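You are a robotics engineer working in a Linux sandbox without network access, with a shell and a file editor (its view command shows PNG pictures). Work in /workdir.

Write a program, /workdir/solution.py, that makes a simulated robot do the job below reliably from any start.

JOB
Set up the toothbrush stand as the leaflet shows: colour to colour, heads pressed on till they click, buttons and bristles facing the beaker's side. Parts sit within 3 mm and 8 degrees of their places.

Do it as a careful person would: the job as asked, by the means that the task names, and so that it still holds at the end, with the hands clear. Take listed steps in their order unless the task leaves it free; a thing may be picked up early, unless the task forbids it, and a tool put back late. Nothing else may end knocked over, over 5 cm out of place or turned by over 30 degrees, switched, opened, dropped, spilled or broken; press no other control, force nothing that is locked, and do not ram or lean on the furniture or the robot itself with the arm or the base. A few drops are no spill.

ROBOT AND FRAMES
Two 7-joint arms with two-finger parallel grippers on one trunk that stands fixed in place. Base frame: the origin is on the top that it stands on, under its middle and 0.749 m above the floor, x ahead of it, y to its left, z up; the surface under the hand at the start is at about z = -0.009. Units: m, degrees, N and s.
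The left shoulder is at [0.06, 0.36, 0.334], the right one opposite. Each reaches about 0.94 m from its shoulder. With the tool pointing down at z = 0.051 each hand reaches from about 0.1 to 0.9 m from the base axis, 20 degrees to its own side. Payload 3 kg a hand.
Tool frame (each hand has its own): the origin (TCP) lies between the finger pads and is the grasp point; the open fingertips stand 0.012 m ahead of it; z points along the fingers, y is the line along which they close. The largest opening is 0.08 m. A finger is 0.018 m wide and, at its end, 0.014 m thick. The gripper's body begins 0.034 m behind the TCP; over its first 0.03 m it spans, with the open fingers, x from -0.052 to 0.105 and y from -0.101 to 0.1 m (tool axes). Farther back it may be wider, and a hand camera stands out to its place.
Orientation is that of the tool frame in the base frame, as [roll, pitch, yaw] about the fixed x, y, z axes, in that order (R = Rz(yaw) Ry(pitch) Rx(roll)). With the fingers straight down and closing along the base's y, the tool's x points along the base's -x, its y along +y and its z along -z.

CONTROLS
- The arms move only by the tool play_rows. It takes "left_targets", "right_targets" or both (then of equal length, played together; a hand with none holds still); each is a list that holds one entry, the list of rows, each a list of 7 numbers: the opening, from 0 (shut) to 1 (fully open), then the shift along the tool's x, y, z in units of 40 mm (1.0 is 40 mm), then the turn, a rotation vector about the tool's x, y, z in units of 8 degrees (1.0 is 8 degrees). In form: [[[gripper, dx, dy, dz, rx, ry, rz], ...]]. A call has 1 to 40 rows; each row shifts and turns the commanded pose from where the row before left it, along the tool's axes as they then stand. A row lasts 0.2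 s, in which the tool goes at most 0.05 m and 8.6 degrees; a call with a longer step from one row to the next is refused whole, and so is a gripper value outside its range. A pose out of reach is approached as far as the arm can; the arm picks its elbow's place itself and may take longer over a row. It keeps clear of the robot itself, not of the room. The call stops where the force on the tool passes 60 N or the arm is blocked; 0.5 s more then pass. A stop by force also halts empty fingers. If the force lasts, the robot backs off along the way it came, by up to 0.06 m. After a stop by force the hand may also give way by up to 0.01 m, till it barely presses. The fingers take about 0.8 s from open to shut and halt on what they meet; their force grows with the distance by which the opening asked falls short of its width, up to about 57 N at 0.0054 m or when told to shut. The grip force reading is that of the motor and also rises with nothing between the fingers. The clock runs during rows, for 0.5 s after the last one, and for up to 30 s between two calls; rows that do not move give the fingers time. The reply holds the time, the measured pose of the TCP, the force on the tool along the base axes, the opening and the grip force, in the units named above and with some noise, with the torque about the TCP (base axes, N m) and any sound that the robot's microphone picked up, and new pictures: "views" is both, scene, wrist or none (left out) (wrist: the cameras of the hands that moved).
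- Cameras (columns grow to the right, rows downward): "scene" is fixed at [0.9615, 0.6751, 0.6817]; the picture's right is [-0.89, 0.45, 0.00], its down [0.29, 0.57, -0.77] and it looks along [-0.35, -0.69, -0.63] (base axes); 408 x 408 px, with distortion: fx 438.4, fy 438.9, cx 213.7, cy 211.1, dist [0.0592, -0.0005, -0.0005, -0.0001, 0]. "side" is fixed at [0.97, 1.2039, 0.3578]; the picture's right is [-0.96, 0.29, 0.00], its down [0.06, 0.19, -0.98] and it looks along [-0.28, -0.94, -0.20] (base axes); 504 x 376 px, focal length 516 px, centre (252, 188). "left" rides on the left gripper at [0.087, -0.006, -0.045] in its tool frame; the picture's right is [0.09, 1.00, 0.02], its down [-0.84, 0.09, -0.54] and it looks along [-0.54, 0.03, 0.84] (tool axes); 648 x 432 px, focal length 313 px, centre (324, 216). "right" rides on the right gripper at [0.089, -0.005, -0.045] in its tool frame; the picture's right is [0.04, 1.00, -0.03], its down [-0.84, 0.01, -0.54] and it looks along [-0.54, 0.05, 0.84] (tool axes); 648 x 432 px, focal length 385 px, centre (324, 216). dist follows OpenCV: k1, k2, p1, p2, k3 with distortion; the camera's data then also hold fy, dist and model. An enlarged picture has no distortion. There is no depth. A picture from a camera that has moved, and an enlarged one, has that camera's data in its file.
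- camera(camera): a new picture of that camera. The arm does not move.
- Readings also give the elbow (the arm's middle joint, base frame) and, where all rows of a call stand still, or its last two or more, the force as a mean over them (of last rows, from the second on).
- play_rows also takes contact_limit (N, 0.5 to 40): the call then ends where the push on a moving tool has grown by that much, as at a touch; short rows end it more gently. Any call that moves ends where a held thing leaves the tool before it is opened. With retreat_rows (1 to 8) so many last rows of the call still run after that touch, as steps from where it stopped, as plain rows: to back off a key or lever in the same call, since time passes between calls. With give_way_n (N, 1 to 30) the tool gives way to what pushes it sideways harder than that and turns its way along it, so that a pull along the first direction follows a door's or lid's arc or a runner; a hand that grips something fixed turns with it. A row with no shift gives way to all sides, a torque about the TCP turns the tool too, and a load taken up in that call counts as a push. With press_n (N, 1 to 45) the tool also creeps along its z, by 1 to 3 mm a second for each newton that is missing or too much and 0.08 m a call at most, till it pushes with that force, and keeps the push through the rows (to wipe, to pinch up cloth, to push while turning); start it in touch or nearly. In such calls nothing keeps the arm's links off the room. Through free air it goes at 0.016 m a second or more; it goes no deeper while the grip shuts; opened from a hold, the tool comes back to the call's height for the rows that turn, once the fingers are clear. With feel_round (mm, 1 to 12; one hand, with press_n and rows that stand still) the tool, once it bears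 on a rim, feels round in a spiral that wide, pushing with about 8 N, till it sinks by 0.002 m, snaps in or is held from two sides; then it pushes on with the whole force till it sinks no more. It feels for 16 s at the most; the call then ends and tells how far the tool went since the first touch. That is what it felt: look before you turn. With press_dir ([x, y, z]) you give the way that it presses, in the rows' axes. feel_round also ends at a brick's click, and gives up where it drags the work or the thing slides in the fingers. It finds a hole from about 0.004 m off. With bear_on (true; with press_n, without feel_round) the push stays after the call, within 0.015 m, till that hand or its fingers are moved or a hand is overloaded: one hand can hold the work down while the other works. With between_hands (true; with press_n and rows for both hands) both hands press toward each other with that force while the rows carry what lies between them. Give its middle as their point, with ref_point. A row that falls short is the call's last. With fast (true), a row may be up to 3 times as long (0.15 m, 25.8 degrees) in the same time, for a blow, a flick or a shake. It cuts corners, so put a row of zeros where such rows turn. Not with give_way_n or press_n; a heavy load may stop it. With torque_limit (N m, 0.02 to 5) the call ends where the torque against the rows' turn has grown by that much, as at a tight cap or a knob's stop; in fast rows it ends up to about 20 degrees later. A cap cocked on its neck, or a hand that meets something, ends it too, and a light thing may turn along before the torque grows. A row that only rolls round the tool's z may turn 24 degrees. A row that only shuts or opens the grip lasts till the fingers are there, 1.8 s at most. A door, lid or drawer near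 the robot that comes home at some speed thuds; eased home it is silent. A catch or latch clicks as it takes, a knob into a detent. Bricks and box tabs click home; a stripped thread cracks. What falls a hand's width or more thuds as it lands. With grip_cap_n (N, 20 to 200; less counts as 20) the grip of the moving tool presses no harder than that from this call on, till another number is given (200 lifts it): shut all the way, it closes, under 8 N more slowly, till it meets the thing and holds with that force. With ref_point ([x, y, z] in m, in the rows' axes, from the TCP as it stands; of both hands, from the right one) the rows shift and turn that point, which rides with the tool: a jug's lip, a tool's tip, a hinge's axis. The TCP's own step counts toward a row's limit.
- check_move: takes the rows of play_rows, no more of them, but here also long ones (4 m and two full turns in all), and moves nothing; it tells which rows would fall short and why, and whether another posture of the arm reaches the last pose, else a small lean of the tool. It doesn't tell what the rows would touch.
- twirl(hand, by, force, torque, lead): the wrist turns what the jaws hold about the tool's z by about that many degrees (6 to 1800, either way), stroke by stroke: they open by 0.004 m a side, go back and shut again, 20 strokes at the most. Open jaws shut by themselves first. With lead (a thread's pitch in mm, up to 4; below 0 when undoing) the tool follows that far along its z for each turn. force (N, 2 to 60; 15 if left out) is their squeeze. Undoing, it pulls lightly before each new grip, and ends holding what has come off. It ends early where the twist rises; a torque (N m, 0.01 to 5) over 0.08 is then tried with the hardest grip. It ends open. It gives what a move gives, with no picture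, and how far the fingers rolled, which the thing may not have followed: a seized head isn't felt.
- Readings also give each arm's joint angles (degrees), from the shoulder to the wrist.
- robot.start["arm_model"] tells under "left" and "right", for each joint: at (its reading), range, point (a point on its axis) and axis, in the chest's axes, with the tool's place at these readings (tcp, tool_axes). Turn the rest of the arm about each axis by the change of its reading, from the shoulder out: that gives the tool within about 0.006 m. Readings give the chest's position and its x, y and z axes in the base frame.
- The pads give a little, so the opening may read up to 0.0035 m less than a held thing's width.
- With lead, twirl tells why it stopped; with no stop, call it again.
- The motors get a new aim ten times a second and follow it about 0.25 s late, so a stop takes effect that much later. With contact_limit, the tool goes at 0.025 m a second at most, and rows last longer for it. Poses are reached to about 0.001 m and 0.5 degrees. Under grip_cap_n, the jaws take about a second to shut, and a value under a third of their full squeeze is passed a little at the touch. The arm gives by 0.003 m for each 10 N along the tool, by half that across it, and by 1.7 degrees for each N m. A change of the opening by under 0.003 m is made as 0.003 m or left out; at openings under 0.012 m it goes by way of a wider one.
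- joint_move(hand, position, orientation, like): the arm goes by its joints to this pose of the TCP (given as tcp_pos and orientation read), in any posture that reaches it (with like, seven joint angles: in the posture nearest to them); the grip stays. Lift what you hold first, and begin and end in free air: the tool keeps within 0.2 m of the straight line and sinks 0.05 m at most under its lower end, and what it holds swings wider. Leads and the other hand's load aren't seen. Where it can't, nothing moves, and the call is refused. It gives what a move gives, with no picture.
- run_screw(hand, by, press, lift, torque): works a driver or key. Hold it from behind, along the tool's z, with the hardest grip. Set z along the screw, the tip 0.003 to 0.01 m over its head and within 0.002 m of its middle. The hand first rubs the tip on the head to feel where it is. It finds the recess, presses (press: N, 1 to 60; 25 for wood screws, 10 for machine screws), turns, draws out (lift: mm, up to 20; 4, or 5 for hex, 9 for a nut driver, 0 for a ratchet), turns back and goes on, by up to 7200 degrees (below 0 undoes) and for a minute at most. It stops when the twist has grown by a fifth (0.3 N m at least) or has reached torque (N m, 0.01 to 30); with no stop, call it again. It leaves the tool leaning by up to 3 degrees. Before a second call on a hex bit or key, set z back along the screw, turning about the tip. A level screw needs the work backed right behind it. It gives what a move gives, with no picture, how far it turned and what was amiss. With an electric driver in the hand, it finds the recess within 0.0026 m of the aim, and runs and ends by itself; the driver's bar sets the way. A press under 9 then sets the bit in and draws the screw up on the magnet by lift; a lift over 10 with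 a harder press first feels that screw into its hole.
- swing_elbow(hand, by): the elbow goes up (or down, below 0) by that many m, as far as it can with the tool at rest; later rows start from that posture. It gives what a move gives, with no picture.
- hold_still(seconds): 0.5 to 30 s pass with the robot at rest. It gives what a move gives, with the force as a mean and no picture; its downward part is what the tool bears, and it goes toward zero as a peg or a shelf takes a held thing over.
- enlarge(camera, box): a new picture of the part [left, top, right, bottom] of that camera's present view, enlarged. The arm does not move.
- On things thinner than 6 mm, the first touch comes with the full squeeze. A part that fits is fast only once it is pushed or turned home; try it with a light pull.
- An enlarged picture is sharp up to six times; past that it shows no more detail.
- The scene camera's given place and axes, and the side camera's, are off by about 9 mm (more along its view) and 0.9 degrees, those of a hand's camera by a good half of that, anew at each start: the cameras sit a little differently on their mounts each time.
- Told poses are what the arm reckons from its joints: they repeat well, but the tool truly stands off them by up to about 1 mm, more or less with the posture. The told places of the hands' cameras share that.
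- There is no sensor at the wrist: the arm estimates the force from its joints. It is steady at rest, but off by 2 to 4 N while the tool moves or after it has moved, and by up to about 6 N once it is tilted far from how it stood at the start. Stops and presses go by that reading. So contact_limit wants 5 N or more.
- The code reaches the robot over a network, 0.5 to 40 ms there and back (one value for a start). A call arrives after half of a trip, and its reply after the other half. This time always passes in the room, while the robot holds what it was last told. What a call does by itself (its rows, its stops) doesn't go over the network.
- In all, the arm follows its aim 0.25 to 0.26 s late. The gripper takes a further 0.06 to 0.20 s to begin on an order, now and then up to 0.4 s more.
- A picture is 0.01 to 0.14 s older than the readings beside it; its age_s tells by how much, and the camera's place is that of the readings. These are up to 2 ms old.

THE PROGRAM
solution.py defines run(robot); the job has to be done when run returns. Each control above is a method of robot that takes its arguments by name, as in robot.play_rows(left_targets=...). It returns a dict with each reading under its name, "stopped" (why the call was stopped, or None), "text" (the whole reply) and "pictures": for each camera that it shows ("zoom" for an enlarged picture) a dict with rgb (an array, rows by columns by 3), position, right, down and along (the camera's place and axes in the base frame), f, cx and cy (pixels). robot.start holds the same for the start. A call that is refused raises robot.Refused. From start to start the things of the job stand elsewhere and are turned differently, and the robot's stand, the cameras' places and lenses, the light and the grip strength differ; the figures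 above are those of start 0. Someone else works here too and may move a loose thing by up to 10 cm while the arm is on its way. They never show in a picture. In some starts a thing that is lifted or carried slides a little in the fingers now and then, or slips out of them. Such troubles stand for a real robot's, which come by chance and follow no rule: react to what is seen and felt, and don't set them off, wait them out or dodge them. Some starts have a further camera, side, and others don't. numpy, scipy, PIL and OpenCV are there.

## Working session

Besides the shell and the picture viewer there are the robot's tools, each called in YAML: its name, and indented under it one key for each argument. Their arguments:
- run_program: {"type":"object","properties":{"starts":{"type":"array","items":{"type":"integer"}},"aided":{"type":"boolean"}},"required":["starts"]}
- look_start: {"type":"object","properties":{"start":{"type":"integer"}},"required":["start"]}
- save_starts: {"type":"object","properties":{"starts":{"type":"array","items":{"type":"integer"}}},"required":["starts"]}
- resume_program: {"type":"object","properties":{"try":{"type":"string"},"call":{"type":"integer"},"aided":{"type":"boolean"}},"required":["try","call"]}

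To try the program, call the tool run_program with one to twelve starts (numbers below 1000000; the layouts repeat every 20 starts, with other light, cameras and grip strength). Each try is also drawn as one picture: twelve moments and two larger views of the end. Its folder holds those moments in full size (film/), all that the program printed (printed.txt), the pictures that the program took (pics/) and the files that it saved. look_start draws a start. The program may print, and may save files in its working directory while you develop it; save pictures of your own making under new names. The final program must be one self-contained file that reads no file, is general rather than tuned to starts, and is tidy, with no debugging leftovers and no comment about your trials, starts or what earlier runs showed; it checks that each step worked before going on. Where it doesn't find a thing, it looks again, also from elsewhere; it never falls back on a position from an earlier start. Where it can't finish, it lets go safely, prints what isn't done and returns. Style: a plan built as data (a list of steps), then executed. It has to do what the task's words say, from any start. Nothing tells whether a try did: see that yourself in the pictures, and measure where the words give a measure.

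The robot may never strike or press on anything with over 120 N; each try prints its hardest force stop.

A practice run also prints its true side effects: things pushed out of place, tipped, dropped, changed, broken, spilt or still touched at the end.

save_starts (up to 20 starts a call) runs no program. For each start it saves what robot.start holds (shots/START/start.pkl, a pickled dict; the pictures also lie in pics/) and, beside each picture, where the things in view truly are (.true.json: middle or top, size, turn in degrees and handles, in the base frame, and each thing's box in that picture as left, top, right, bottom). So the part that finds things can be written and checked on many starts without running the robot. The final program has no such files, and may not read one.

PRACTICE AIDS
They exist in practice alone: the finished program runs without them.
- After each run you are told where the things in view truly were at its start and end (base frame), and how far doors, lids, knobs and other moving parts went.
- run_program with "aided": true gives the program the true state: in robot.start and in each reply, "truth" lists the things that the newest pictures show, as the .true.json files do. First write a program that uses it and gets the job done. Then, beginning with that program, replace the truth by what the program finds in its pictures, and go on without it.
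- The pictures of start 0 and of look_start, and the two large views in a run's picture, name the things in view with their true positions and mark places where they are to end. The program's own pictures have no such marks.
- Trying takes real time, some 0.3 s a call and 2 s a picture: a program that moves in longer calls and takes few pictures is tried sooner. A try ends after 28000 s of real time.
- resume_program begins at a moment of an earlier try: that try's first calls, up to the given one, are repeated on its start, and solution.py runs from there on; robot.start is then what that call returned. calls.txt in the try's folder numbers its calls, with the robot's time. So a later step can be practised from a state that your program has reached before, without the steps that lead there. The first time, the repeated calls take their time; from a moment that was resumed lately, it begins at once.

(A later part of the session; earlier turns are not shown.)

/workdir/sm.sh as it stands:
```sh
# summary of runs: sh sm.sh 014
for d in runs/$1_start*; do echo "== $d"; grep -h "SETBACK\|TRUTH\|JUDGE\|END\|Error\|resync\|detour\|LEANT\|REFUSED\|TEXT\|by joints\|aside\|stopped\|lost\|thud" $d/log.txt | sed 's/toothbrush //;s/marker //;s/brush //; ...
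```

```bash
cd /workdir && cat src/60_job.py | head -420
```

```text
# ---------------------------------------------------------------- the job

Step = namedtuple("Step", "action kind colour", defaults=(None, None))

PLAN = ([Step("measure_stand"), Step("survey")]
        + [Step("fit", "handle", colour) for colour in COLOURS] + [Step("inspect", "handle")]
        + [Step("fit", "ring", colour) for colour in COLOURS]
        + [Step("fit", "head", colour) for colour in COLOURS] + [Step("inspect", "head")]
        + [Step("fit", "beaker"), Step("fit", "tube"), Step("inspect")])
ATTEMPTS = 12

# Viewpoints: the bearing from the arm's own direction, the dip below the level and the distance.
STAND_VIEWS = ((80, 55, 0.34), (20, 85, 0.5), (-50, 50, 0.42), (-110, 55, 0.34), (0, 62, 0.28))
SEARCH_VIEWS = ((-165, 58, 0.42), (-80, 58, 0.42), (70, 58, 0.42), (-5, 70, 0.42))


class Job:
    """Carries out the plan's steps."""

    def __init__(self, robot):
        self.hands = [Hand(robot, "left"), Hand(robot, "right")]
        self.parts = {(step.kind, step.colour): Part(step.kind, step.colour) for step in PLAN if step.action == "fit"}
        self.scene = self.planner = self.attempted = None
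        self.troubles = Setback, robot.Refused, ValueError, IndexError
        self.finished, self.clicked, self.attempts, self.setbacks = set(), set(), Counter(), Counter()
        self.overviews, self.searches = [], 0

    # Moving about

    def route(self, hand, target):
        if self.planner:
            return self.planner.route(hand, target)
        level = max(hand.aim[2, 3], target[2, 3], 0.3)
        return [shift(z=level - pose[2, 3]) @ pose for pose in (hand.aim, target)] + [target]

    def travel(self, hand, target):
        if not hand.reaches(*self.route(hand, target)):
            note("detour", hand.joints)
            self.park(hand)
            if not hand.reaches(*self.route(hand, target)):
                raise Setback(f"the {hand.name} arm does not reach")
        hand.cruise(*self.route(hand, target))

    def park(self, hand):
        """Takes the hand up and to its side."""
        place = shift(0.5, 0.42 * hand.side, 0.55) @ TOOL_DOWN
        if distance(hand.aim[:3, 3], place[:3, 3]) < 0.01:
            return
        route = self.route(hand, place)
        if hand.reaches(*route):
            hand.cruise(*route)
        else:
            with suppress(Setback):
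                hand.move(shift(z=max(0.3 - hand.aim[2, 3], 0)) @ hand.aim)
            note("park by joints", hand.joints)
            hand.unwind(place)

    def use(self, hand):
        """Makes room for one hand to work."""
        for other in self.hands:
            if other is not hand:
                self.park(other)

    def reaches(self, hand, route):
        self.use(hand)
        return hand.reaches(*route)

    def nearest_hand(self, place):
        return min(self.hands, key=lambda hand: abs(distance(hand.shoulder[:2], place[:2]) - 0.45))

    def face(self, hand, target, bearing, dip, reach):
        """Points the camera at a target from about that side, as far as the arm finds it easy."""
        changes = grid(range(-180, 180, 15), (-15, -8, 0, 8, 15), (0, 0.06, 0.12))
        poses = np.array([hand.facing(target, reach + r, bearing + b, dip + d) for b, d, r in changes])
        strain = hand.strain(poses)
        cost = np.abs(changes) @ (1 / 40, 1 / 15, 10) + 3 * strain ** 2 + 50 * ((strain > 1.05) | (poses[:, 2, 3] < 0.2))
        if self.planner:
            cost += 50 * (self.planner.arm_gaps(hand, poses) < 0.02)
        if not hand.load:
            hand.opening = FULL_OPENING
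        for pose in poses[np.argsort(cost)[:40]]:
            clear = not self.scene or gaps(pose[None], self.scene.things(hand.load), self.planner.boxes(hand))[0] > 0.03
            route = clear and self.route(hand, pose)
            if route and hand.reaches(*route):
                return hand.cruise(*route)
        raise Setback(f"the {hand.name} arm finds no viewpoint")

    def look_round(self, hand, target, viewpoints, *framing):
        self.use(hand)
        views = []
        for bearing, dip, reach in viewpoints:
            self.face(hand, target, heading(target - hand.shoulder) + bearing * hand.side, dip, reach)
            views.append(hand.picture(*framing))
        return views

    # Finding things

    def measure_stand(self, step, attempt):
        """Finds the stand, and uses it to learn the parts' size and how the cameras sit."""
        self.overviews = []
        for hand in self.hands:
            place = np.array([0.46 + 0.05 * (attempt % 3 - (attempt > 0)), 0.24 * hand.side, 0])
            self.travel(hand, hand.facing(place, 0.56, -12 * attempt * hand.side, 82))
            self.overviews.append(hand.picture())
        found = find_stand(self.overviews, 0.022)
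        if not found:
            raise Setback("the stand is not in sight")
        (stand, scale), sightings, touches = found, [], []
        for hand in self.hands:
            viewpoints = [(bearing + 7 * attempt, dip, reach) for bearing, dip, reach in STAND_VIEWS]
            views = self.look_round(hand, stand[:3, 3], viewpoints, carry(stand, border(*STAND_HALF) * scale), 0.02)
            sightings.append(sight_stand(views, stand, scale))
            if len(sightings[-1]) < 4:
                raise Setback("the stand is not seen clearly")
            stand, scale, _ = calibrate(sightings, touches, stand, scale)
            spot = shift(*carry(stand, np.array([25, 5, 0]) * scale) + FINGERTIP * UP) @ TOOL_DOWN
            touches.append(self.touch(hand, spot))
            hand.opening = FULL_OPENING
            hand.move(shift(z=0.05) @ spot)
            sightings[-1] += sight_stand([hand.picture()], stand, scale)
            hand.move(shift(z=0.2) @ spot)
        stand, scale, corrections = calibrate(sightings, touches, stand, scale)
        well = carry(stand, (circle(10, -8) + (*WELLS["beaker"][:2], 0)) * scale)
        for hand, correction, triples, overview in zip(self.hands, corrections, sightings, self.overviews):
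            hand.tune(correction, [overview] + [triple[0] for triple in triples], well)
        self.scene = Scene(self.parts, stand, scale, [triple[0] for triple in sum(sightings, [])] + self.overviews)
        self.scene.find_leaflet(self.overviews)
        self.scene.find_trays(self.overviews)
        self.scene.find_table(self.overviews)
        self.planner = Planner(self.scene, self.hands, self.reaches)

    def touch(self, hand, pose):
        """The height at which the fingertips meet a surface, which is expected at that pose."""
        hand.opening = SHUT
        hand.move(shift(z=0.2) @ pose, shift(z=0.01) @ pose)
        for _ in range(3):
            if 0 < hand.feel(shift(z=-0.012) @ pose, 0.0012) < 0.016:
                height = hand.pose[2, 3] - FINGERTIP
                hand.move(shift(z=0.01) @ pose)
                return height
        raise Setback("the stand's top is not felt where it was seen")

    def search(self, place, thorough):
        """Looks at a place from four sides, a little differently each time."""
        hand = self.nearest_hand(place)
        target = np.r_[place[:2], self.scene.table + 0.03]
        self.searches += thorough
        viewpoints = [(bearing + wrap(35 * self.searches, 90), dip, reach) for bearing, dip, reach in SEARCH_VIEWS]
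        views = self.look_round(hand, target, viewpoints)
        if not thorough:
            self.overviews += views
            self.scene.find_leaflet(self.overviews)
            self.scene.find_table(self.overviews)
        self.scene.find_trays(views)
        showing = [view for view in views if view.shows(view.project(carry(self.scene.stand, self.scene.top))).mean() > 0.7]
        if len(showing) > 1:
            self.scene.follow_stand(showing)
        self.scene.search(views, target, hand.picture, thorough)

    def look_for_stand(self, hand):
        if not self.scene.follow_stand(self.look_round(hand, self.scene.stand[:3, 3], SEARCH_VIEWS)):
            raise Setback("the stand is not in sight")

    def survey(self, step, attempt):
        """Looks over both sides of the stand, and then for whatever is still missing."""
        for side in (-1, 1):
            beside = carry(self.scene.stand, (0, 0.28 * side, 0))
            trays = [tray[:3, 3] for tray in self.scene.trays if distance(tray[:3, 3], beside) < 0.22]
            self.search((trays + [beside])[0], attempt > 0)
        self.overviews = []
        missing = [part for part in self.parts.values() if part.pose is None]
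        if missing:
            self.look_for(*missing)

    def look_for(self, *parts):
        """Searches where the parts were last seen, then all over the table; returns whether they were found."""
        places = [carry(self.scene.stand, (0, y, 0)) for y in (0.3, -0.3, 0)]
        last = parts[0].last
        for place in places if last is None else [last] + sorted(places, key=lambda place: distance(place, last)):
            self.search(place, True)
            if all(part.pose is not None for part in parts):
                return True
        for (kind, colour), part in self.parts.items():
            self.attempts[Step("fit", kind, colour)] += ATTEMPTS // 3 * (part.pose is None)
        return False

    def look_at(self, hand, part, spread):
        """Measures a part from where the hand is; returns the view."""
        view = hand.picture(self.scene.skin(part), 0.012)
        self.scene.cover([view], part)
        pose = self.scene.verify(part, [view], spread, 0.002)
        if pose is None:
            part.lose()
            raise Setback(f"the {part} is not where it was")
        part.pose = pose
        return view

    # Handling

    def approach(self, grasp, goals, raking=False):
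        """Brings the hand close to a part after a last look at it; returns the grasp that then seems best."""
        hand, part = grasp.hand, grasp.part
        self.use(hand)
        lean = 4 if part.tilt() > 3 or part.kind == "ring" else 0.5
        for _ in range(3):
            hand.opening, self.attempted = grasp.opening, part.pose @ grasp.hold
            self.travel(hand, self.attempted @ shift(z=-HOVER))
            view = self.look_at(hand, part, [0.002, 0.002, 0.001, lean, lean, 6 if SYMMETRY[part.kind] > 90 else 0.01])
            self.scene.settle(part, view)
            grasp = self.planner.grasp(part, goals, [hand], raking=raking)
            if not grasp:
                raise Setback(f"there is no room to take the {part}")
            hand.opening, pose = grasp.opening, part.pose @ grasp.hold
            if turns_between(pose, hand.aim) < 10:
                break
        else:
            self.travel(hand, pose @ shift(z=-HOVER))
        note("pick", part, hand.name, "%.1f" % grasp.cost, pose[:3, 3] * 1e3, "lean %.0f" % angle_between(-pose[:3, 2], UP), "turn %.0f" % heading(grasp.hold[:3, 0]), "open %.1f" % (grasp.opening * 1e3))
        hand.move(pose @ shift(z=-HOVER), pose @ shift(z=-0.045), step=0.008)
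        return grasp

    def pick(self, grasp, goals):
        """Takes hold of a part."""
        _, hand, part, hold, opening = self.approach(grasp, goals)
        pose, caught = part.pose @ hold, self.scene.caught(part)
        short = hand.feel(pose, 0.005)
        if short > 2.5 * MM and hand.feel(pose) > 2.5 * MM:
            hand.move(pose @ shift(z=-HOVER), step=0.015)
            part.lose()
            raise Setback(f"something is in the way of the {part}")
        if caught:
            hand.feel(shift(z=-0.012) @ pose, 0.002)
        elif short:
            hand.move(hand.aim @ shift(z=-MM))
        stopped = hand.set_jaws(0, grip_cap_n=SQUEEZE[part.kind])
        hand.load, hand.held, hand.release, hand.clicked = part, inverse(hand.pose) @ part.pose, opening, False
        hand.held = shift(y=-(hand.held @ hold)[1, 3]) @ hand.held
        excess = hand.width - self.planner.thickness(part, inverse(hold))
        note("gripped %.1f of %.1f" % (hand.width * 1e3, (hand.width - excess) * 1e3), "%.1f" % (short * 1e3), stopped or "")
        if stopped or not -4.8 < excess / MM < (0.4 if part.kind == "ring" and not caught else 2.2):
            self.let_go(hand)
            part.lose()
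            raise Setback(f"the fingers do not hold the {part} alone")
        hand.release = release(part, opening)

    def rake(self, ring):
        """Draws a ring into the open with the corner of a fingertip."""
        goals = self.planner.open_ground(ring)
        grasp = self.planner.grasp(ring, goals, raking=True)
        if not grasp:
            ring.lose()
            raise Setback(f"there is no way to reach the {ring}")
        _, hand, _, hold, _ = self.approach(grasp, goals, raking=True)
        hand.move(shift(z=0.012) @ ring.pose @ hold, shift(z=0.006) @ ring.pose @ hold, step=0.006)
        hand.feel(shift(z=-0.003) @ ring.pose @ hold, 0.001)
        way = shift(*goals[0, :2, 3] - ring.pose[:2, 3])
        hand.edge(shift(z=0.5 * MM) @ hand.aim, way @ shift(z=0.5 * MM) @ hand.aim)
        hand.move(hand.aim, shift(z=0.012) @ hand.aim, hand.aim @ shift(z=-HOVER), step=0.006)
        ring.pose = way @ ring.pose
        self.scene.settle(ring, self.look_at(hand, ring, [0.003, 0.003, 0.001, 2, 2, 0.01]))

    def lift(self, hand):
        hand.move(shift(z=0.03) @ hand.aim, step=0.01)

    def lever(self, hand):
        """Eases the held ring up a tray's rim while a fingertip keeps the tray down; lets go of it unless it has come free.

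        It is free if that fingertip, set down farther out, lands on the rim: the tray has not come along.
        """
        ring, outward = hand.load, -TRIAL_SHIFT * self.scene.inward(self.scene.middle(hand.load))
        stroke = self.planner.levering(ring, hand.aim)
        hand.press(12, stroke)
        note("levered", hand.pose[:3, 3] * 1e3, hand.force, hand.reply[f"{hand.name}_wrist_torque"], hand.width)
        hand.ease()
        levered = min(stroke, key=lambda pose: turns_between(pose, hand.aim))
        over, beside = shift(z=0.012) @ levered, shift(*outward) @ shift(z=0.012) @ levered
        if hand.width > 0.015:
            hand.edge(over, beside)
            free = all(hand.feel(shift(z=-depth) @ beside, 0.002) for depth in (0.009, 0.01))
            note("  trial", free, hand.pose[2, 3] - levered[2, 3], hand.width)
            if free and hand.width > 0.015:
                return True
            hand.edge(beside, over, levered)
        hand.load = None
        hand.set_jaws(hand.release + 0.003)
        hand.edge(shift(z=0.002) @ hand.aim, shift(z=0.004) @ stroke[0], shift(z=0.02) @ stroke[0])
        hand.move(stroke[0] @ shift(z=-HOVER), step=0.015)
        return False

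    def let_go(self, hand):
        hand.load.pose, hand.load = hand.pose @ hand.held, None
        hand.set_jaws(hand.release)
        hand.move(*[hand.aim @ shift(z=-z) for z in (0.003, 0.007, 0.012, 0.02, HOVER)], step=0.015)

    def look_in_hand(self, hand, *framed, shaken=False):
        """Measures how the part sits in the fingers, in which a shaken one may have swung; returns the view."""
        part, pads = hand.load, hand.pose @ shift(z=0.005)
        part.pose = hand.pose @ hand.held
        view = hand.picture(np.concatenate([self.scene.skin(part), *framed]), 0.012)
        self.scene.cover([view], part)
        lean = 1 if part.kind in ("handle", "head") and not shaken else 3
        spread = [0.0015, 0.0005, 0.002, 0.6 * lean, lean, 3 if part.kind in ("handle", "tube") else 0.01]
        fits = {swing: self.scene.measure(part, pads @ turn(y=swing) @ inverse(pads) @ part.pose, [view], spread, 0.003, 6, pads)
                for swing in ((0, -4, 4, -8, 8, -13, 13) if shaken else (0,))}
        pose, share = fits[max(fits, key=lambda swing: fits[swing][1] - abs(swing) / 400)]
        change = inverse(hand.pose) @ pose @ inverse(hand.held)
        note("in hand %.2f" % share, change[:3, 3] * 1e3, turn_of(change), "w %.1f" % (hand.width * 1e3))
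        if share < 0.4:
            raise Setback(f"the {part} is not seen in the fingers")
        part.pose, hand.held = pose, inverse(hand.pose) @ pose
        if share > 0.7 and part.kind not in WELLS and abs(hand.held[1, 2]) < 0.05:
            hand.trim(across(hand.held[:3, 3], hand.held[:3, 2])[1])
        return view

    def look_at_seat(self, hand, shaken=False):
        """Measures the held part and, in the same view, the stand or handle that is to take it; returns whether that is seen."""
        part, scene = hand.load, self.scene
        mouth = carry(scene.seat(part), circle(0.02 if part.kind in STATIONS else 0.05, -0.015))
        view = self.look_in_hand(hand, mouth, shaken=shaken)
        if part.kind in STATIONS:
            handle = self.parts["handle", part.colour]
            scene.cover([view], handle)
            pose, share = scene.fit(handle, handle.pose, [view], [0.001, 0.001, 0.0004, 0.1, 0.1, 0.1], 0.002, 4)
            note("  handle %.2f" % share, (pose[:3, 3] - handle.pose[:3, 3]) * 1e3)
            handle.pose = pose if share > 0.45 else handle.pose
        else:
            view.hide(scene.things())
            pose, share = fit_stand(view, scene.stand, scene.scale, [0.001, 0.001, 1e-5, 1e-3, 1e-3, 0.2], 0.002, 0)
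            note("  stand %.2f" % share, (pose[:3, 3] - scene.stand[:3, 3]) * 1e3)
            scene.stand = pose if share > 0.45 else scene.stand
        return share > 0.45

    def carry_to_seat(self, hand, height):
        """Brings the held part over its seat and looks at both; returns the turn about its axis with which it is to go in."""
        part = hand.load
        for first in (True, False, False):
            cost, goal = self.planner.goal(hand, part, inverse(hand.held), hand.release, self.planner.seats(part))
            if cost > BARRED + 15:
                break
            spin = inverse(self.scene.seat(part)) @ goal
            self.travel(hand, shift(z=height) @ goal @ inverse(hand.held))
            if not self.look_at_seat(hand) and first:
                self.look_for_stand(hand)
            elif turns_between(goal @ inverse(hand.held), hand.aim) < 10:
                return spin
        raise Setback(f"the {part} has shifted in the fingers")

    def above_seat(self, hand):
        return (hand.pose @ hand.held - self.scene.seat(hand.load))[2, 3]

    def lower_into_seat(self, hand):
        """Lines the held part up with its seat and lowers it till it is home."""
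        part, scene = hand.load, self.scene
        travel = (SHAFT_TOP - STATIONS[part.kind] if part.kind in STATIONS else DEPTHS[part.kind]) * scene.scale
        entered = travel - 3 * MM if part.kind == "head" else 2.5 * MM
        spin = self.carry_to_seat(hand, travel + 0.02)

        def over(height, aside=(0, 0)):
            return shift(*aside, height) @ scene.seat(part) @ spin @ inverse(hand.held)

        for aside in MM * np.array([(0, 0), (0, 0), (1.5, 0), (-1.5, 0), (0, 1.5), (0, -1.5)]):
            hand.move(over(travel + 0.016, aside), over(travel + 0.005, aside), step=0.005)
            for _ in range(2):
                hand.feel(over(-0.008, aside))
                note("  lowered", (inverse(scene.seat(part)) @ hand.pose @ hand.held)[:3, 3] * 1e3, hand.force, "%.1f" % (travel * 1e3))
                if self.above_seat(hand) < entered:
                    if part.kind != "head" or self.press_home(hand):
                        return
                    break
            hand.move(over(travel + 0.02), step=0.006)
            self.look_at_seat(hand, shaken=True)
        raise Setback(f"the {part} does not go into its place")

    def straighten(self, hand):
        """Lines a held head up with its handle, which turns along with it till the oval socket stops it on either side."""
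        head, handle = hand.load, self.parts["handle", hand.load.colour]
        spin = self.spin(head, head.pose)
        stop = np.copysign(SOCKET_PLAY, spin)
        angles = np.r_[np.linspace(spin, -stop, int(abs(spin + stop) / 2.5)), np.linspace(-stop, stop, 16), np.linspace(stop, 0, 9)]
        hand.play([hand.aim @ hand.held @ turn(z=angle - spin) @ inverse(hand.held) for angle in angles])
        handle.pose = handle.pose @ turn(z=-self.spin(handle, handle.pose))

    def press_home(self, hand):
        """Presses a head on, harder and harder till it clicks; returns False if it only stands on the shaft's tip."""
        hand.clicked |= hand.load in self.clicked
        perched = max(self.above_seat(hand) - MM, 0.013)
        for force, rows in ((20, 11), (33, 9), (45, 13)):
            if not hand.clicked:
                hand.press(force, [hand.aim] * rows)
                note("  stage", force, "%.1f" % (self.above_seat(hand) * 1e3))
            if not hand.clicked and self.above_seat(hand) > perched:
                hand.ease()
                return False
        for _ in range(3):
            if not hand.clicked and self.above_seat(hand) > -3 * MM and hand.force[2] < 52:
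                hand.play(hand.path([hand.aim @ shift(z=0.002)] * 3, 0.001))
        note("  pressed", hand.force[2], hand.clicked, (inverse(self.scene.seat(hand.load)) @ hand.pose @ hand.held)[:3, 3] * 1e3)
        if hand.clicked:
            self.clicked.add(hand.load)
        hand.ease()
        return True

    def set_down(self, hand):
        """Stands the held part on a bare place of the table, or lays it there if the hand cannot stand it up."""
        part = hand.load
        part.pose = hand.pose @ hand.held
        goals = [self.planner.goal(hand, part, inverse(hand.held), hand.release, self.planner.spots(part, tilt))
                 for tilt in part.rests()]
        goal = min(goals, key=lambda goal: max(goal[0], BARRED))[1]
        if goal is None:
            raise Setback(f"there is no room to set the {part} down")
        self.travel(hand, shift(z=0.04) @ goal @ inverse(hand.held))
        with suppress(Setback):
            self.look_in_hand(hand, shaken=True)
            hand.move(shift(z=0.035) @ goal @ inverse(hand.held), step=0.008)
        for _ in range(2):
            hand.feel(shift(z=goal[2, 3] - (hand.aim @ hand.held)[2, 3] - 0.008) @ hand.aim, 0.0025)
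            if (hand.pose @ hand.held - goal)[2, 3] < 1.5 * MM:
```

```bash
cd /workdir && sed -n 420,640p src/60_job.py
```

```text
            if (hand.pose @ hand.held - goal)[2, 3] < 1.5 * MM:
                break
        if part.kind == "head" and hand.held[2, 2] < -0.98:
            # Loosened fingers slide down the neck first, lest the brush hang on one of them.
            hand.set_jaws(0.0125)
            hand.edge(*[hand.aim @ shift(z=0.003)] * 2)
            hand.held = shift(z=-0.003) @ hand.held
        self.let_go(hand)

    def spin(self, part, pose):
        """By how much a part in that pose is turned from the way it is to face."""
        period = SYMMETRY[part.kind]
        return wrap(heading((inverse(self.scene.stand) @ pose)[:3, 0]), period) if period > 90 else 0.0

    def sits(self, part, pose, slack=4.5):
        """Whether a part in that pose is down in its seat, which then centres it, and faces the right way."""
        offset, spin = inverse(self.scene.seat(part)) @ pose, abs(self.spin(part, pose))
        if part.kind == "head":
            handle = self.parts["handle", part.colour]
            spin = max(spin, abs(self.spin(handle, handle.pose)) - 1)
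        tilt = angle_between(pose[:3, 2], UP)
        note("sits", part, offset[:3, 3] * 1e3, "%.1f %.1f %.1f" % (self.spin(part, pose), spin, tilt))
        return np.hypot(*offset[:2, 3]) < 8 * MM and -6 < offset[2, 3] / MM < 3.5 and spin < slack and tilt < 6

    # The steps

    def fit(self, step, attempt):
        """Puts a part in its place."""
        part = self.parts[step.kind, step.colour]
        if any(hand.load for hand in self.hands):
            raise Setback("a hand is not free")
        if part.kind == "head":
            self.choose_head(part)
        if part.pose is None and not self.look_for(part):
            raise Setback(f"the {part} is not found")
        sat = self.sits(part, part.pose)
        if sat and part.kind != "head":
            part.seated = True
            return
        ready = not (part.lying() and part.kind in STATIONS or self.scene.caught(part))
        grasp = ready and self.planner.grasp(part, self.planner.seats(part))
        if not grasp:
            self.make_ready(part)
            return
        hand = grasp.hand
        self.pick(grasp, self.planner.seats(part))
        if self.on_shaft(part, part):
            self.straighten(hand)
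            self.press_home(hand)
        else:
            self.lift(hand)
            self.lower_into_seat(hand)
        self.let_go(hand)
        part.pose = upright(part.pose)
        if part in self.clicked:
            part.pose[2, 3] = self.scene.seat(part)[2, 3]
        self.look_at(hand, part, [0.001, 0.001, 0.002, 0.5, 0.5, 4])
        if part.kind == "head" and not (sat or part in self.clicked):
            raise Setback(f"the {part} has not clicked")
        if not self.sits(part, part.pose):
            raise Setback(f"the {part} does not sit right")
        part.seated = True

    def on_shaft(self, head, part):
        """Whether a head is already on the shaft that is to take that part."""
        return head.kind == "head" and distance(head.pose[:3, 3], self.scene.seat(part)[:3, 3]) < 0.03

    def choose_head(self, part):
        """The heads are all alike: makes the easiest one this step's part."""
        def effort(head):
            grasp = not head.lying() and self.planner.grasp(head, self.planner.seats(part))
            return not self.on_shaft(head, part), grasp.cost if grasp else np.inf, head.tilt()

        loose = [other for other in self.scene.known() if other.kind == "head" and not other.seated and other not in self.clicked]
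        if loose and part not in self.clicked:
            part.swap(min(loose, key=effort))

    def make_ready(self, part):
        """Stands a lying part up or turns it so that this can be done, or takes away a neighbour that is in the way."""
        candidates = sorted(self.scene.riders(part), key=lambda rider: self.planner.holds(rider)[0].min()) or [part]
        for other in candidates:
            if self.planner.cornered(other):
                self.rake(other)
                return
            for tilt in other.rests():
                spots = self.planner.spots(other, tilt)
                grasp = self.planner.grasp(other, spots)
                if grasp:
                    self.set_aside(grasp, spots)
                    return
            candidates += [one for one in self.planner.blockers(other, spots) if one not in candidates]
        part.lose()
        raise Setback(f"there is no way to take the {part}")

    def set_aside(self, grasp, spots):
        hand, part = grasp.hand, grasp.part
        note("setting aside", part)
        caught, fallen = self.scene.caught(part), part.lying()
        self.pick(grasp, spots)
        if not caught or self.lever(hand):
            self.lift(hand)
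            self.set_down(hand)
        if caught or fallen:
            part.lose()
            self.look_for(part)
        else:
            self.look_at(hand, part, [0.002, 0.002, 0.001, 2, 2, 8])

    def inspect(self, step, attempt):
        """Looks at the stand from the front and checks the parts that have been put in."""
        scene = self.scene
        target = scene.on_stand((-20, 0, 70))
        hand = self.nearest_hand(target)
        self.use(hand)
        seated = [part for part in scene.known() if part.seated]
        views = []
        for bearing in (150, 210):
            self.face(hand, target, heading(scene.stand[:3, 0]) + bearing, 48, 0.3)
            views.append(hand.picture(np.concatenate([scene.on_stand(border(*STAND_HALF)), *map(scene.skin, seated)]), 0.01))
        if not scene.follow_stand(views):
            self.look_for_stand(hand)
            raise Setback("the stand was moved")
        for part in seated:
            scene.cover(views, part)
            showing = scene.shown(part, part.pose, views)
            pose = scene.verify(part, showing, [0.002, 0.002, 0.002, 1, 1, 8], 0.003) if showing else part.pose
            if scene.carries(part):
                part.pose = part.pose if pose is None else frame(part.pose[:3, 3], upright(pose)[:3, :3])
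            elif pose is None or not self.sits(part, pose, 6):
                part.pose, part.seated = part.pose if pose is None else pose, False
                if part.kind == "ring" and self.parts["head", part.colour] in seated:
                    self.attempts[Step("fit", "ring", part.colour)] = ATTEMPTS
                elif pose is None:
                    part.lose()
        if not all(part.seated for part in seated):
            raise Setback("a part is out of place")

    def recover(self, hand):
        """Lifts a hand clear, and sets down what it still holds."""
        part = hand.load
        if part:
            part.pose = hand.pose @ hand.held
            hand.opening = 0
            hand.play([hand.aim] * 12)
            slid = [shift(z=z) @ hand.held for z in np.arange(0, 0.05, 0.002)]
            fitting = [held for held in slid if abs(self.planner.thickness(part, held) - MM - hand.width) < 3.5 * MM]
            hand.held = (fitting + slid)[0]
            if hand.empty():
                hand.load = None
                part.lose()
        if hand.aim[2, 3] < 0.22:
            hand.move(shift(z=HOVER) @ hand.aim, step=0.015)
        if hand.load:
            self.set_down(hand)
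            part.lose()

    def done(self, step):
        return self.parts[step.kind, step.colour].seated if step.action == "fit" else step in self.finished

    def possible(self, step):
        before = step.colour and {"ring": "handle", "head": "ring"}.get(step.kind)
        ready = step is PLAN[0] or self.scene and (not before or self.parts[before, step.colour].seated)
        return ready and self.attempts[step] < ATTEMPTS

    def effort(self, step):
        """How hard a step looks among those for the other colours."""
        part = self.parts.get((step.kind, step.colour))
        if step.action != "fit" or step.kind not in ("handle", "ring") or part.pose is None:
            return 0
        return max(self.planner.holds(part)[0].min(), 1) + self.attempts[step] + 3 * self.scene.caught(part)

    def execute(self, plan):
        """Works through the steps in their order, the easiest colour first; returns those that could not be done."""
        while True:
            open_steps = [step for step in plan if not self.done(step)]
            possible = list(filter(self.possible, open_steps))
            if not possible:
                return open_steps
            step = min((step for step in possible if step[:2] == possible[0][:2]), key=self.effort)
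            note("STEP", *step, self.attempts[step], self.hands[0].reply["clock"], self.hands[1].reply["clock"])
            self.attempted = None
            try:
                getattr(self, step.action)(step, self.attempts[step])
                self.finished.add(step)
                self.attempts[step] += 0.5
            except self.troubles as setback:
                self.setbacks[str(setback)] += 1
                note("SETBACK", setback)
                if self.attempted is not None:
                    self.planner.failed.append(self.attempted)
                for hand in self.hands:
                    with suppress(*self.troubles):
                        self.recover(hand)
                self.attempts[step] += 1

    def finish(self):
        """Leaves both hands empty and clear of the work."""
        for hand in self.hands:
            for action in (self.recover, self.recover, self.park):
                with suppress(*self.troubles):
                    action(hand)


def run(robot):
    job = Job(robot)
    undone = job.execute(PLAN)
    job.finish()
    for setback, count in job.setbacks.items():
        print(f"Setback ({count}x): {setback}.")
    for step in undone:
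        print("Not done:", *filter(None, step))
    if not undone:
        print("The toothbrush stand is set up.")
```

run_program:
  starts: [325,328,329,333,337,322]
  aided: true

```text
start 325: the program ran to its end; ended at 700 s after 497 calls; force stops 0; side effects: none; picture: runs/062_start325/film.png
truly, at the start (base frame, m): toothbrush stand middle [0.521, 0.111, 0.012], turned 93.0 degrees; toothbrush handle middle [0.469, -0.172, 0.075], turned 85.0 degrees; marker ring middle [0.42, 0.359, 0.007], turned -24.0 degrees; toothbrush handle middle [0.521, -0.178, 0.075], turned -40.0 degrees; marker ring middle [0.638, 0.345, 0.003], turned 5.0 degrees; toothbrush handle middle [0.441, -0.254, 0.075], turned 115.0 degrees; marker ring middle [0.623, 0.516, 0.003], turned 160.0 degrees; toothbrush handle middle [0.546, -0.232, 0.075], turned -95.0 degrees; marker ring middle [0.396, 0.468, 0.007], turned -66.0 degrees; rinsing beaker middle [0.622, -0.202, 0.039], turned -40.0 degrees; travel toothpaste middle [0.526, 0.46, 0.064], turned 44.0 degrees; brush head middle [0.463, 0.288, 0.037], turned 13.0 degrees; brush head middle [0.479, 0.334, 0.037], turned 132.0 degrees; brush head middle [0.478, 0.413, 0.037], turned 75.0 degrees; brush head middle [0.453, 0.448, 0.037], turned 89.0 degrees; brush head tray middle [0.479, 0.375, 0.006], turned 85.0 degrees
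truly, at the end (base frame, m): toothbrush stand middle [0.521, 0.111, 0.012], turned 93.0 degrees; toothbrush handle middle [0.486, 0.023, 0.079], turned 93.0 degrees; marker ring middle [0.486, 0.023, 0.128], turned -62.0 degrees; toothbrush handle middle [0.482, 0.081, 0.079], turned 93.0 degrees; marker ring middle [0.482, 0.081, 0.128], turned -20.0 degrees; toothbrush handle middle [0.48, 0.138, 0.079], turned 94.0 degrees; marker ring middle [0.48, 0.138, 0.128], turned 95.0 degrees; toothbrush handle middle [0.477, 0.195, 0.079], turned 93.0 degrees; marker ring middle [0.477, 0.195, 0.128], turned -170.0 degrees; rinsing beaker middle [0.554, 0.056, 0.051], turned 9.0 degrees; travel toothpaste middle [0.548, 0.171, 0.072], turned -87.0 degrees; brush head middle [0.482, 0.138, 0.167], turned 93.0 degrees; brush head middle [0.487, 0.023, 0.167], turned 93.0 degrees; brush head middle [0.484, 0.081, 0.167], turned 93.0 degrees; brush head middle [0.478, 0.195, 0.167], turned 93.0 degrees
Setback (1x): a part is out of place.
The toothbrush stand is set up.

start 328: the program ran to its end; ended at 704 s after 523 calls; force stops 0; side effects: none; picture: runs/062_start328/film.png
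truly, at the start (base frame, m): toothbrush stand middle [0.493, 0.091, 0.007], turned 65.0 degrees; toothbrush handle middle [0.495, -0.184, 0.067], turned 110.0 degrees; marker ring middle [0.497, 0.493, -0.002], turned -116.0 degrees; toothbrush handle middle [0.516, -0.25, 0.067], turned 99.0 degrees; marker ring middle [0.428, 0.357, 0.002], turned -159.0 degrees; toothbrush handle middle [0.423, -0.179, 0.067], turned -93.0 degrees; marker ring middle [0.397, 0.255, 0.002], turned -67.0 degrees; toothbrush handle middle [0.484, -0.309, 0.067], turned -104.0 degrees; marker ring middle [0.373, 0.482, -0.002], turned 176.0 degrees; rinsing beaker middle [0.597, -0.125, 0.033], turned 131.0 degrees; travel toothpaste middle [0.55, 0.51, 0.052], turned -31.0 degrees; brush head middle [0.466, 0.263, 0.031], turned 80.0 degrees; brush head middle [0.464, 0.303, 0.031], turned 133.0 degrees; brush head middle [0.472, 0.358, 0.031], turned 83.0 degrees; brush head middle [0.448, 0.38, 0.031], turned 116.0 degrees; brush head tray middle [0.463, 0.338, 0.002], turned 95.0 degrees
truly, at the end (base frame, m): toothbrush stand middle [0.493, 0.091, 0.007], turned 65.0 degrees; toothbrush handle middle [0.425, 0.032, 0.07], turned 65.0 degrees; marker ring middle [0.424, 0.031, 0.116], turned -149.0 degrees; toothbrush handle middle [0.447, 0.082, 0.07], turned 64.0 degrees; marker ring middle [0.448, 0.082, 0.116], turned -164.0 degrees; toothbrush handle middle [0.471, 0.131, 0.07], turned 66.0 degrees; marker ring middle [0.471, 0.131, 0.116], turned -46.0 degrees; toothbrush handle middle [0.494, 0.182, 0.07], turned 65.0 degrees; marker ring middle [0.495, 0.182, 0.116], turned 133.0 degrees; rinsing beaker middle [0.496, 0.029, 0.044], turned 178.0 degrees; travel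 toothpaste middle [0.542, 0.128, 0.063], turned -115.0 degrees; brush head middle [0.426, 0.031, 0.154], turned 66.0 degrees; brush head middle [0.449, 0.081, 0.154], turned 65.0 degrees; brush head middle [0.472, 0.13, 0.154], turned 65.0 degrees; brush head middle [0.496, 0.181, 0.154], turned 65.0 degrees; hand towel middle [0.382, -0.817, 0.402], its own corners [[0.357, -0.652, 0.259], [0.391, -0.976, 0.26], [0.41, -0.983, 0.261], [0.369, -0.664, 0.261]], 9% lying open
The toothbrush stand is set up.

start 329: the program ran to its end; ended at 790 s after 588 calls; force stops 0; side effects: none; picture: runs/062_start329/film.png
truly, at the start (base frame, m): toothbrush stand middle [0.532, 0.09, 0.012], turned 101.0 degrees; toothbrush handle middle [0.59, -0.158, 0.073], turned 48.0 degrees; marker ring middle [0.549, 0.316, 0.007], turned 159.0 degrees; toothbrush handle middle [0.497, -0.282, 0.073], turned -105.0 degrees; marker ring middle [0.58, 0.293, 0.007], turned -28.0 degrees; toothbrush handle middle [0.574, -0.291, 0.073], turned -80.0 degrees; marker ring middle [0.379, 0.346, 0.007], turned -141.0 degrees; toothbrush handle middle [0.53, -0.188, 0.073], turned 99.0 degrees; marker ring middle [0.504, 0.497, 0.003], turned -29.0 degrees; rinsing beaker middle [0.662, -0.243, 0.038], turned 60.0 degrees; travel toothpaste middle [0.592, 0.507, 0.058], turned 138.0 degrees; brush head middle [0.506, 0.283, 0.036], turned 134.0 degrees; brush head middle [0.492, 0.316, 0.036], turned 132.0 degrees; brush head middle [0.465, 0.363, 0.036], turned 130.0 degrees; brush head middle [0.437, 0.406, 0.036], turned 71.0 degrees; brush head tray middle [0.497, 0.347, 0.006], turned 115.0 degrees
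truly, at the end (base frame, m): toothbrush stand middle [0.455, 0.082, 0.012], turned 102.0 degrees; toothbrush handle middle [0.434, -0.006, 0.077], turned 102.0 degrees; marker ring middle [0.435, -0.007, 0.123], turned 125.0 degrees; toothbrush handle middle [0.423, 0.047, 0.077], turned 101.0 degrees; marker ring middle [0.423, 0.047, 0.123], turned -78.0 degrees; toothbrush handle middle [0.412, 0.102, 0.077], turned 101.0 degrees; marker ring middle [0.412, 0.102, 0.123], turned 162.0 degrees; toothbrush handle middle [0.401, 0.155, 0.077], turned 99.0 degrees; marker ring middle [0.401, 0.156, 0.123], turned -110.0 degrees; rinsing beaker middle [0.495, 0.033, 0.05], turned 89.0 degrees; travel toothpaste middle [0.473, 0.142, 0.069], turned 102.0 degrees; brush head middle [0.413, 0.103, 0.161], turned 101.0 degrees; brush head middle [0.425, 0.047, 0.161], turned 101.0 degrees; brush head middle [0.436, -0.006, 0.161], turned 101.0 degrees; brush head middle [0.402, 0.156, 0.161], turned 101.0 degrees; hand towel middle [0.414, -0.823, 0.407], its own corners [[0.39, -0.657, 0.265], [0.424, -0.981, 0.265], [0.442, -0.988, 0.267], [0.402, -0.669, 0.266]], 9% lying open
Setback (1x): the stand's top is not felt where it was seen.
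Setback (1x): the left arm stopped in row 6 (left hand): the held thing left the tool; the commanded pose is now the measured one.
The toothbrush stand is set up.

start 333: the program ran to its end; ended at 1241 s after 840 calls; force stops 2, the hardest at 80 N; side effects: none; picture: runs/062_start333/film.png
truly, at the start (base frame, m): toothbrush stand middle [0.471, 0.031, 0.01], turned 103.0 degrees; toothbrush handle middle [0.532, -0.158, 0.075], turned 60.0 degrees; marker ring middle [0.507, 0.299, 0.004], turned -46.0 degrees; toothbrush handle middle [0.429, -0.278, 0.075], turned -93.0 degrees; marker ring middle [0.566, 0.418, 0.005], turned 10.0 degrees; toothbrush handle middle [0.465, -0.173, 0.075], turned -155.0 degrees; marker ring middle [0.542, 0.376, 0.004], turned 70.0 degrees; toothbrush handle middle [0.542, -0.263, 0.075], turned -129.0 degrees; marker ring middle [0.405, 0.445, 0.0], turned -38.0 degrees; rinsing beaker middle [0.612, -0.282, 0.038], turned 113.0 degrees; travel toothpaste middle [0.465, 0.451, 0.059], turned 7.0 degrees; brush head middle [0.463, 0.24, 0.035], turned 87.0 degrees; brush head middle [0.445, 0.275, 0.035], turned 141.0 degrees; brush head middle [0.477, 0.312, 0.035], turned 73.0 degrees; brush head middle [0.446, 0.353, 0.035], turned 157.0 degrees; brush head tray middle [0.458, 0.298, 0.003], turned 100.0 degrees
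truly, at the end (base frame, m): toothbrush stand middle [0.471, 0.031, 0.01], turned 103.0 degrees; toothbrush handle middle [0.451, -0.064, 0.079], turned 103.0 degrees; marker ring middle [0.45, -0.065, 0.129], turned -119.0 degrees; toothbrush handle middle [0.437, -0.007, 0.079], turned 103.0 degrees; marker ring middle [0.437, -0.007, 0.129], turned -43.0 degrees; toothbrush handle middle [0.424, 0.051, 0.079], turned 103.0 degrees; marker ring middle [0.424, 0.051, 0.129], turned 42.0 degrees; toothbrush handle middle [0.412, 0.108, 0.079], turned 103.0 degrees; marker ring middle [0.412, 0.108, 0.129], turned -154.0 degrees; rinsing beaker middle [0.514, -0.02, 0.05], turned 147.0 degrees; travel toothpaste middle [0.488, 0.096, 0.071], turned -76.0 degrees; brush head middle [0.452, -0.064, 0.169], turned 102.0 degrees; brush head middle [0.439, -0.007, 0.169], turned 102.0 degrees; brush head middle [0.414, 0.109, 0.169], turned 103.0 degrees; brush head middle [0.426, 0.052, 0.169], turned 103.0 degrees
truly, parts that move: pink gift box right inner wall turns from 90 (shut) to 0 (open) degrees: 0 at the start, 0 to 0 on the way, 0 at the end; pink gift box front wall turns from 90 (shut) to 0 (open) degrees: -0 at the start, -0 to -0 on the way, -0 at the end
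Setback (1x): the ring (teal) does not sit right.
Setback (1x): there is no way to take the ring (teal).
The toothbrush stand is set up.

start 337: the program ran to its end; ended at 1191 s after 843 calls; force stops 0; side effects: none; picture: runs/062_start337/film.png
truly, at the start (base frame, m): toothbrush stand middle [0.491, 0.053, 0.004], turned 78.0 degrees; toothbrush handle middle [0.522, -0.166, 0.064], turned -34.0 degrees; marker ring middle [0.421, 0.32, -0.002], turned 118.0 degrees; toothbrush handle middle [0.491, -0.31, 0.064], turned 98.0 degrees; marker ring middle [0.616, 0.427, -0.002], turned -57.0 degrees; toothbrush handle middle [0.443, -0.277, 0.064], turned -126.0 degrees; marker ring middle [0.429, 0.396, -0.002], turned 139.0 degrees; toothbrush handle middle [0.449, -0.192, 0.064], turned -119.0 degrees; marker ring middle [0.6, 0.496, -0.005], turned 65.0 degrees; rinsing beaker middle [0.587, -0.281, 0.03], turned -61.0 degrees; travel toothpaste middle [0.467, 0.316, 0.053], turned -52.0 degrees; brush head middle [0.514, 0.272, 0.027], turned 103.0 degrees; brush head middle [0.528, 0.34, 0.027], turned 114.0 degrees; brush head middle [0.53, 0.374, 0.027], turned 40.0 degrees; brush head middle [0.528, 0.45, 0.027], turned 98.0 degrees; brush head tray middle [0.533, 0.361, -0.002], turned 84.0 degrees
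truly, at the end (base frame, m): toothbrush stand middle [0.491, 0.053, 0.004], turned 78.0 degrees; toothbrush handle middle [0.437, -0.02, 0.068], turned 78.0 degrees; marker ring middle [0.436, -0.02, 0.115], turned 78.0 degrees; toothbrush handle middle [0.448, 0.034, 0.068], turned 78.0 degrees; marker ring middle [0.448, 0.034, 0.115], turned -116.0 degrees; toothbrush handle middle [0.459, 0.088, 0.068], turned 78.0 degrees; marker ring middle [0.459, 0.088, 0.115], turned 99.0 degrees; toothbrush handle middle [0.47, 0.142, 0.068], turned 78.0 degrees; marker ring middle [0.47, 0.141, 0.115], turned 24.0 degrees; rinsing beaker middle [0.507, -0.006, 0.041], turned -29.0 degrees; travel toothpaste middle [0.531, 0.101, 0.061], turned -102.0 degrees; brush head middle [0.438, -0.02, 0.153], turned 77.0 degrees; brush head middle [0.46, 0.088, 0.153], turned 78.0 degrees; brush head middle [0.471, 0.142, 0.153], turned 78.0 degrees; brush head middle [0.45, 0.034, 0.153], turned 78.0 degrees
Setback (1x): the tube is not where it was.
Setback (3x): there is no way to take the tube.
Setback (2x): the tube is not found.
Not done: fit tube

start 322: the program ran to its end; ended at 649 s after 454 calls; force stops 0; side effects: none; picture: runs/062_start322/film.png
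truly, at the start (base frame, m): toothbrush stand middle [0.57, 0.012, 0.007], turned 96.0 degrees; toothbrush handle middle [0.617, -0.335, 0.075], turned 8.0 degrees; marker ring middle [0.437, 0.308, 0.0], turned 41.0 degrees; toothbrush handle middle [0.575, -0.252, 0.075], turned 71.0 degrees; marker ring middle [0.647, 0.424, -0.003], turned 84.0 degrees; toothbrush handle middle [0.524, -0.233, 0.075], turned -164.0 degrees; marker ring middle [0.579, 0.261, 0.0], turned -113.0 degrees; toothbrush handle middle [0.528, -0.386, 0.075], turned 161.0 degrees; marker ring middle [0.549, 0.353, 0.0], turned 142.0 degrees; rinsing beaker middle [0.689, -0.241, 0.036], turned -64.0 degrees; travel toothpaste middle [0.435, 0.202, 0.063], turned -146.0 degrees; brush head middle [0.534, 0.212, 0.033], turned 121.0 degrees; brush head middle [0.532, 0.248, 0.033], turned 125.0 degrees; brush head middle [0.502, 0.293, 0.033], turned 85.0 degrees; brush head middle [0.492, 0.335, 0.033], turned 137.0 degrees; brush head tray middle [0.522, 0.265, -0.001], turned 98.0 degrees
truly, at the end (base frame, m): toothbrush stand middle [0.57, 0.012, 0.007], turned 96.0 degrees; toothbrush handle middle [0.537, -0.086, 0.08], turned 97.0 degrees; marker ring middle [0.537, -0.087, 0.133], turned 7.0 degrees; toothbrush handle middle [0.53, -0.024, 0.08], turned 96.0 degrees; marker ring middle [0.531, -0.024, 0.133], turned 45.0 degrees; toothbrush handle middle [0.524, 0.038, 0.08], turned 100.0 degrees; marker ring middle [0.524, 0.037, 0.133], turned -152.0 degrees; toothbrush handle middle [0.517, 0.101, 0.08], turned 100.0 degrees; marker ring middle [0.517, 0.101, 0.133], turned 116.0 degrees; rinsing beaker middle [0.609, -0.046, 0.05], turned -40.0 degrees; travel toothpaste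 middle [0.595, 0.078, 0.072], turned 96.0 degrees; brush head middle [0.532, -0.024, 0.176], turned 95.0 degrees; brush head middle [0.525, 0.038, 0.176], turned 96.0 degrees; brush head middle [0.539, -0.086, 0.176], turned 97.0 degrees; brush head middle [0.518, 0.101, 0.176], turned 96.0 degrees
The toothbrush stand is set up.
```

```bash
cd /workdir && sh sm.sh 062 24 190
```

```text
== runs/062_start322
[3 p1] TEXT 1.00 times; it has an f, cx and cy of its own
[29 p7] stopped stopped in row 14 (left hand): the force on the tool changed by as much as was asked; the commanded pose now lies on the row's line, as far along as the tool got
[116 p32] TRUTH in hand [0.3 0. 1.7] yaw -4 tilt 0
[133 p35] TRUTH in hand [0.1 0.3 2.2] yaw -2 tilt 0
[150 p38] TRUTH in hand [-0.2 0.2 1.7] yaw 5 tilt 0
[169 p41] TRUTH in hand [-0.5 0.2 1.2] yaw 5 tilt 0
[253 p53] setting aside head (yellow)
[309 p61] TEXT heard: snap
[451 p81] JUDGE [1.6 4. ] []
[451 p81] END cpu 46 rss 381 []
== runs/062_start325
[3 p1] TEXT 1.00 times; it has an f, cx and cy of its own
[31 p7] stopped stopped in row 11 (left hand): the force on the tool changed by as much as was asked; the commanded pose now lies on the row's line, as far along as the tool got
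[321 p58] TEXT heard: snap
[342 p61] TRUTH in hand [-0.2 0.1 0.2] yaw -4 tilt 0
[403 p70] SETBACK a part is out of place
[494 p82] JUDGE [1.4 1. ] []
[494 p82] END cpu 45 rss 381 []
== runs/062_start328
[3 p1] TEXT 1.00 times; it has an f, cx and cy of its own
[33 p7] stopped stopped in row 12 (left hand): the force on the tool changed by as much as was asked; the commanded pose now lies on the row's line, as far along as the tool got
[265 p50] setting aside head (teal)
[309 p56] setting aside head (purple)
[367 p64] TEXT heard: snap
[520 p84] JUDGE [1.9 1. ] []
[520 p84] END cpu 50 rss 375 []
== runs/062_start329
[3 p1] TEXT 1.00 times; it has an f, cx and cy of its own
[33 p7] SETBACK the stand's top is not felt where it was seen
[37 p8] TRUTH moved stand [0.532, 0.09, 0.012] 101.0 -> [0.455, 0.082, 0.012] 102.0 0
[75 p14] stopped stopped in row 11 (left hand): the force on the tool changed by as much as was asked; the commanded pose now lies on the row's line, as far along as the tool got
[237 p50] stopped stopped in row 6 (left hand): the held thing left the tool; the commanded pose is now the measured one
[237 p50] SETBACK the left arm stopped in row 6 (left hand): the held thing left the tool; the commanded pose is now the measured one
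[242 p51] TRUTH in hand [ 0.7 -0.6 7. ] yaw -0 tilt 0
 TRUTH off by 7: handle [0.439, -0.199, 0.102] 90.0 0
[295 p57] TRUTH in hand [-0. 0.1 3.1] yaw -3 tilt 1
[332 p63] setting aside head (teal)
[425 p77] TEXT heard: snap
[585 p97] JUDGE [1.8 3. ] []
[585 p97] END cpu 53 rss 379 []
== runs/062_start333
[3 p1] TEXT 1.00 times; it has an f, cx and cy of its own
[31 p7] stopped stopped in row 11 (left hand): the force on the tool changed by as much as was asked; the commanded pose now lies on the row's line, as far along as the tool got
[254 p51] SETBACK the ring (teal) does not sit right
[280 p54] SETBACK there is no way to take the ring (teal)
 TRUTH off by 117: ring [0.45, -0.064, 0.129] -121.0 0
[327 p65] setting aside tube
[348 p68] setting aside head (teal)
[367 p71] setting aside head (purple)
[386 p74] setting aside head (orange)
[407 p77] setting aside head (yellow)
[426 p80] setting aside ring (orange)
[454 p82] TRUTH moved head tray [0.458, 0.298, 0.003] 100.0 -> [0.453, 0.297, 0.003] 100.0 0
[454 p82] TRUTH moved ring [0.566, 0.418, 0.005] 10.0 -> [0.563, 0.415, 0.008] 10.0 4
[469 p86] setting aside ring (orange)
[479 p87] stopped stopped in row 19 (left hand): the force on the tool passed its limit at 62 N (the readings are from after the stop); the commanded pose is now the measured one
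[491 p88] TRUTH moved head tray [0.453, 0.297, 0.003] 100.0 -> [0.451, 0.292, 0.003] 101.0 0
[491 p88] TRUTH moved ring [0.563, 0.415, 0.008] 10.0 -> [0.558, 0.412, 0.011] 11.0 8
[504 p92] setting aside ring (orange)
[513 p93] stopped stopped in row 20 (left hand): the force on the tool passed its limit at 80 N (the readings are from after the stop); the commanded pose is now the measured one
[566 p98] lost head (teal)
 TRUTH off by 5: ring [0.348, 0.463, 0.0] 38.0 0
 TRUTH off by 119: head [0.591, 0.16, 0.031] 60.0 0
[581 p103] TRUTH in hand [ 2.6 0.6 -1.3] yaw 0 tilt 0
[606 p106] TEXT heard: snap
[837 p143] JUDGE [1.5 1. ] []
[837 p143] END cpu 84 rss 378 []
== runs/062_start337
[3 p1] TEXT 1.00 times; it has an f, cx and cy of its own
[31 p7] stopped stopped in row 11 (left hand): the force on the tool changed by as much as was asked; the commanded pose now lies on the row's line, as far along as the tool got
[259 p53] setting aside tube
[320 p62] TEXT heard: snap
[461 p80] SETBACK the tube is not where it was
 TRUTH off by 9000: travel toothpaste [0.531, 0.101, 0.061] -102.0 0
[543 p107] SETBACK there is no way to take the tube
 TRUTH off by 4: ring [0.436, -0.02, 0.115] 78.0 0
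[638 p128] SETBACK the tube is not found
[640 p128] resync [-0.5 1.2 2.9] [ 0.1 -0.2 0.1] [ 47.9 32.1 28.3 76.1 -15.3 75. -173.1]
[686 p137] SETBACK there is no way to take the tube
[730 p146] SETBACK there is no way to take the tube
[736 p146] resync [-2.8 0.8 2.1] [ 0.1 -0.2 0.1] [ 41.6 24.7 27.2 85.6 -11.8 72.1 -151.1]
[828 p169] SETBACK the tube is not found
[840 p171] JUDGE [1.6 1. ] []
[840 p171] END cpu 113 rss 380 ['tube']
```

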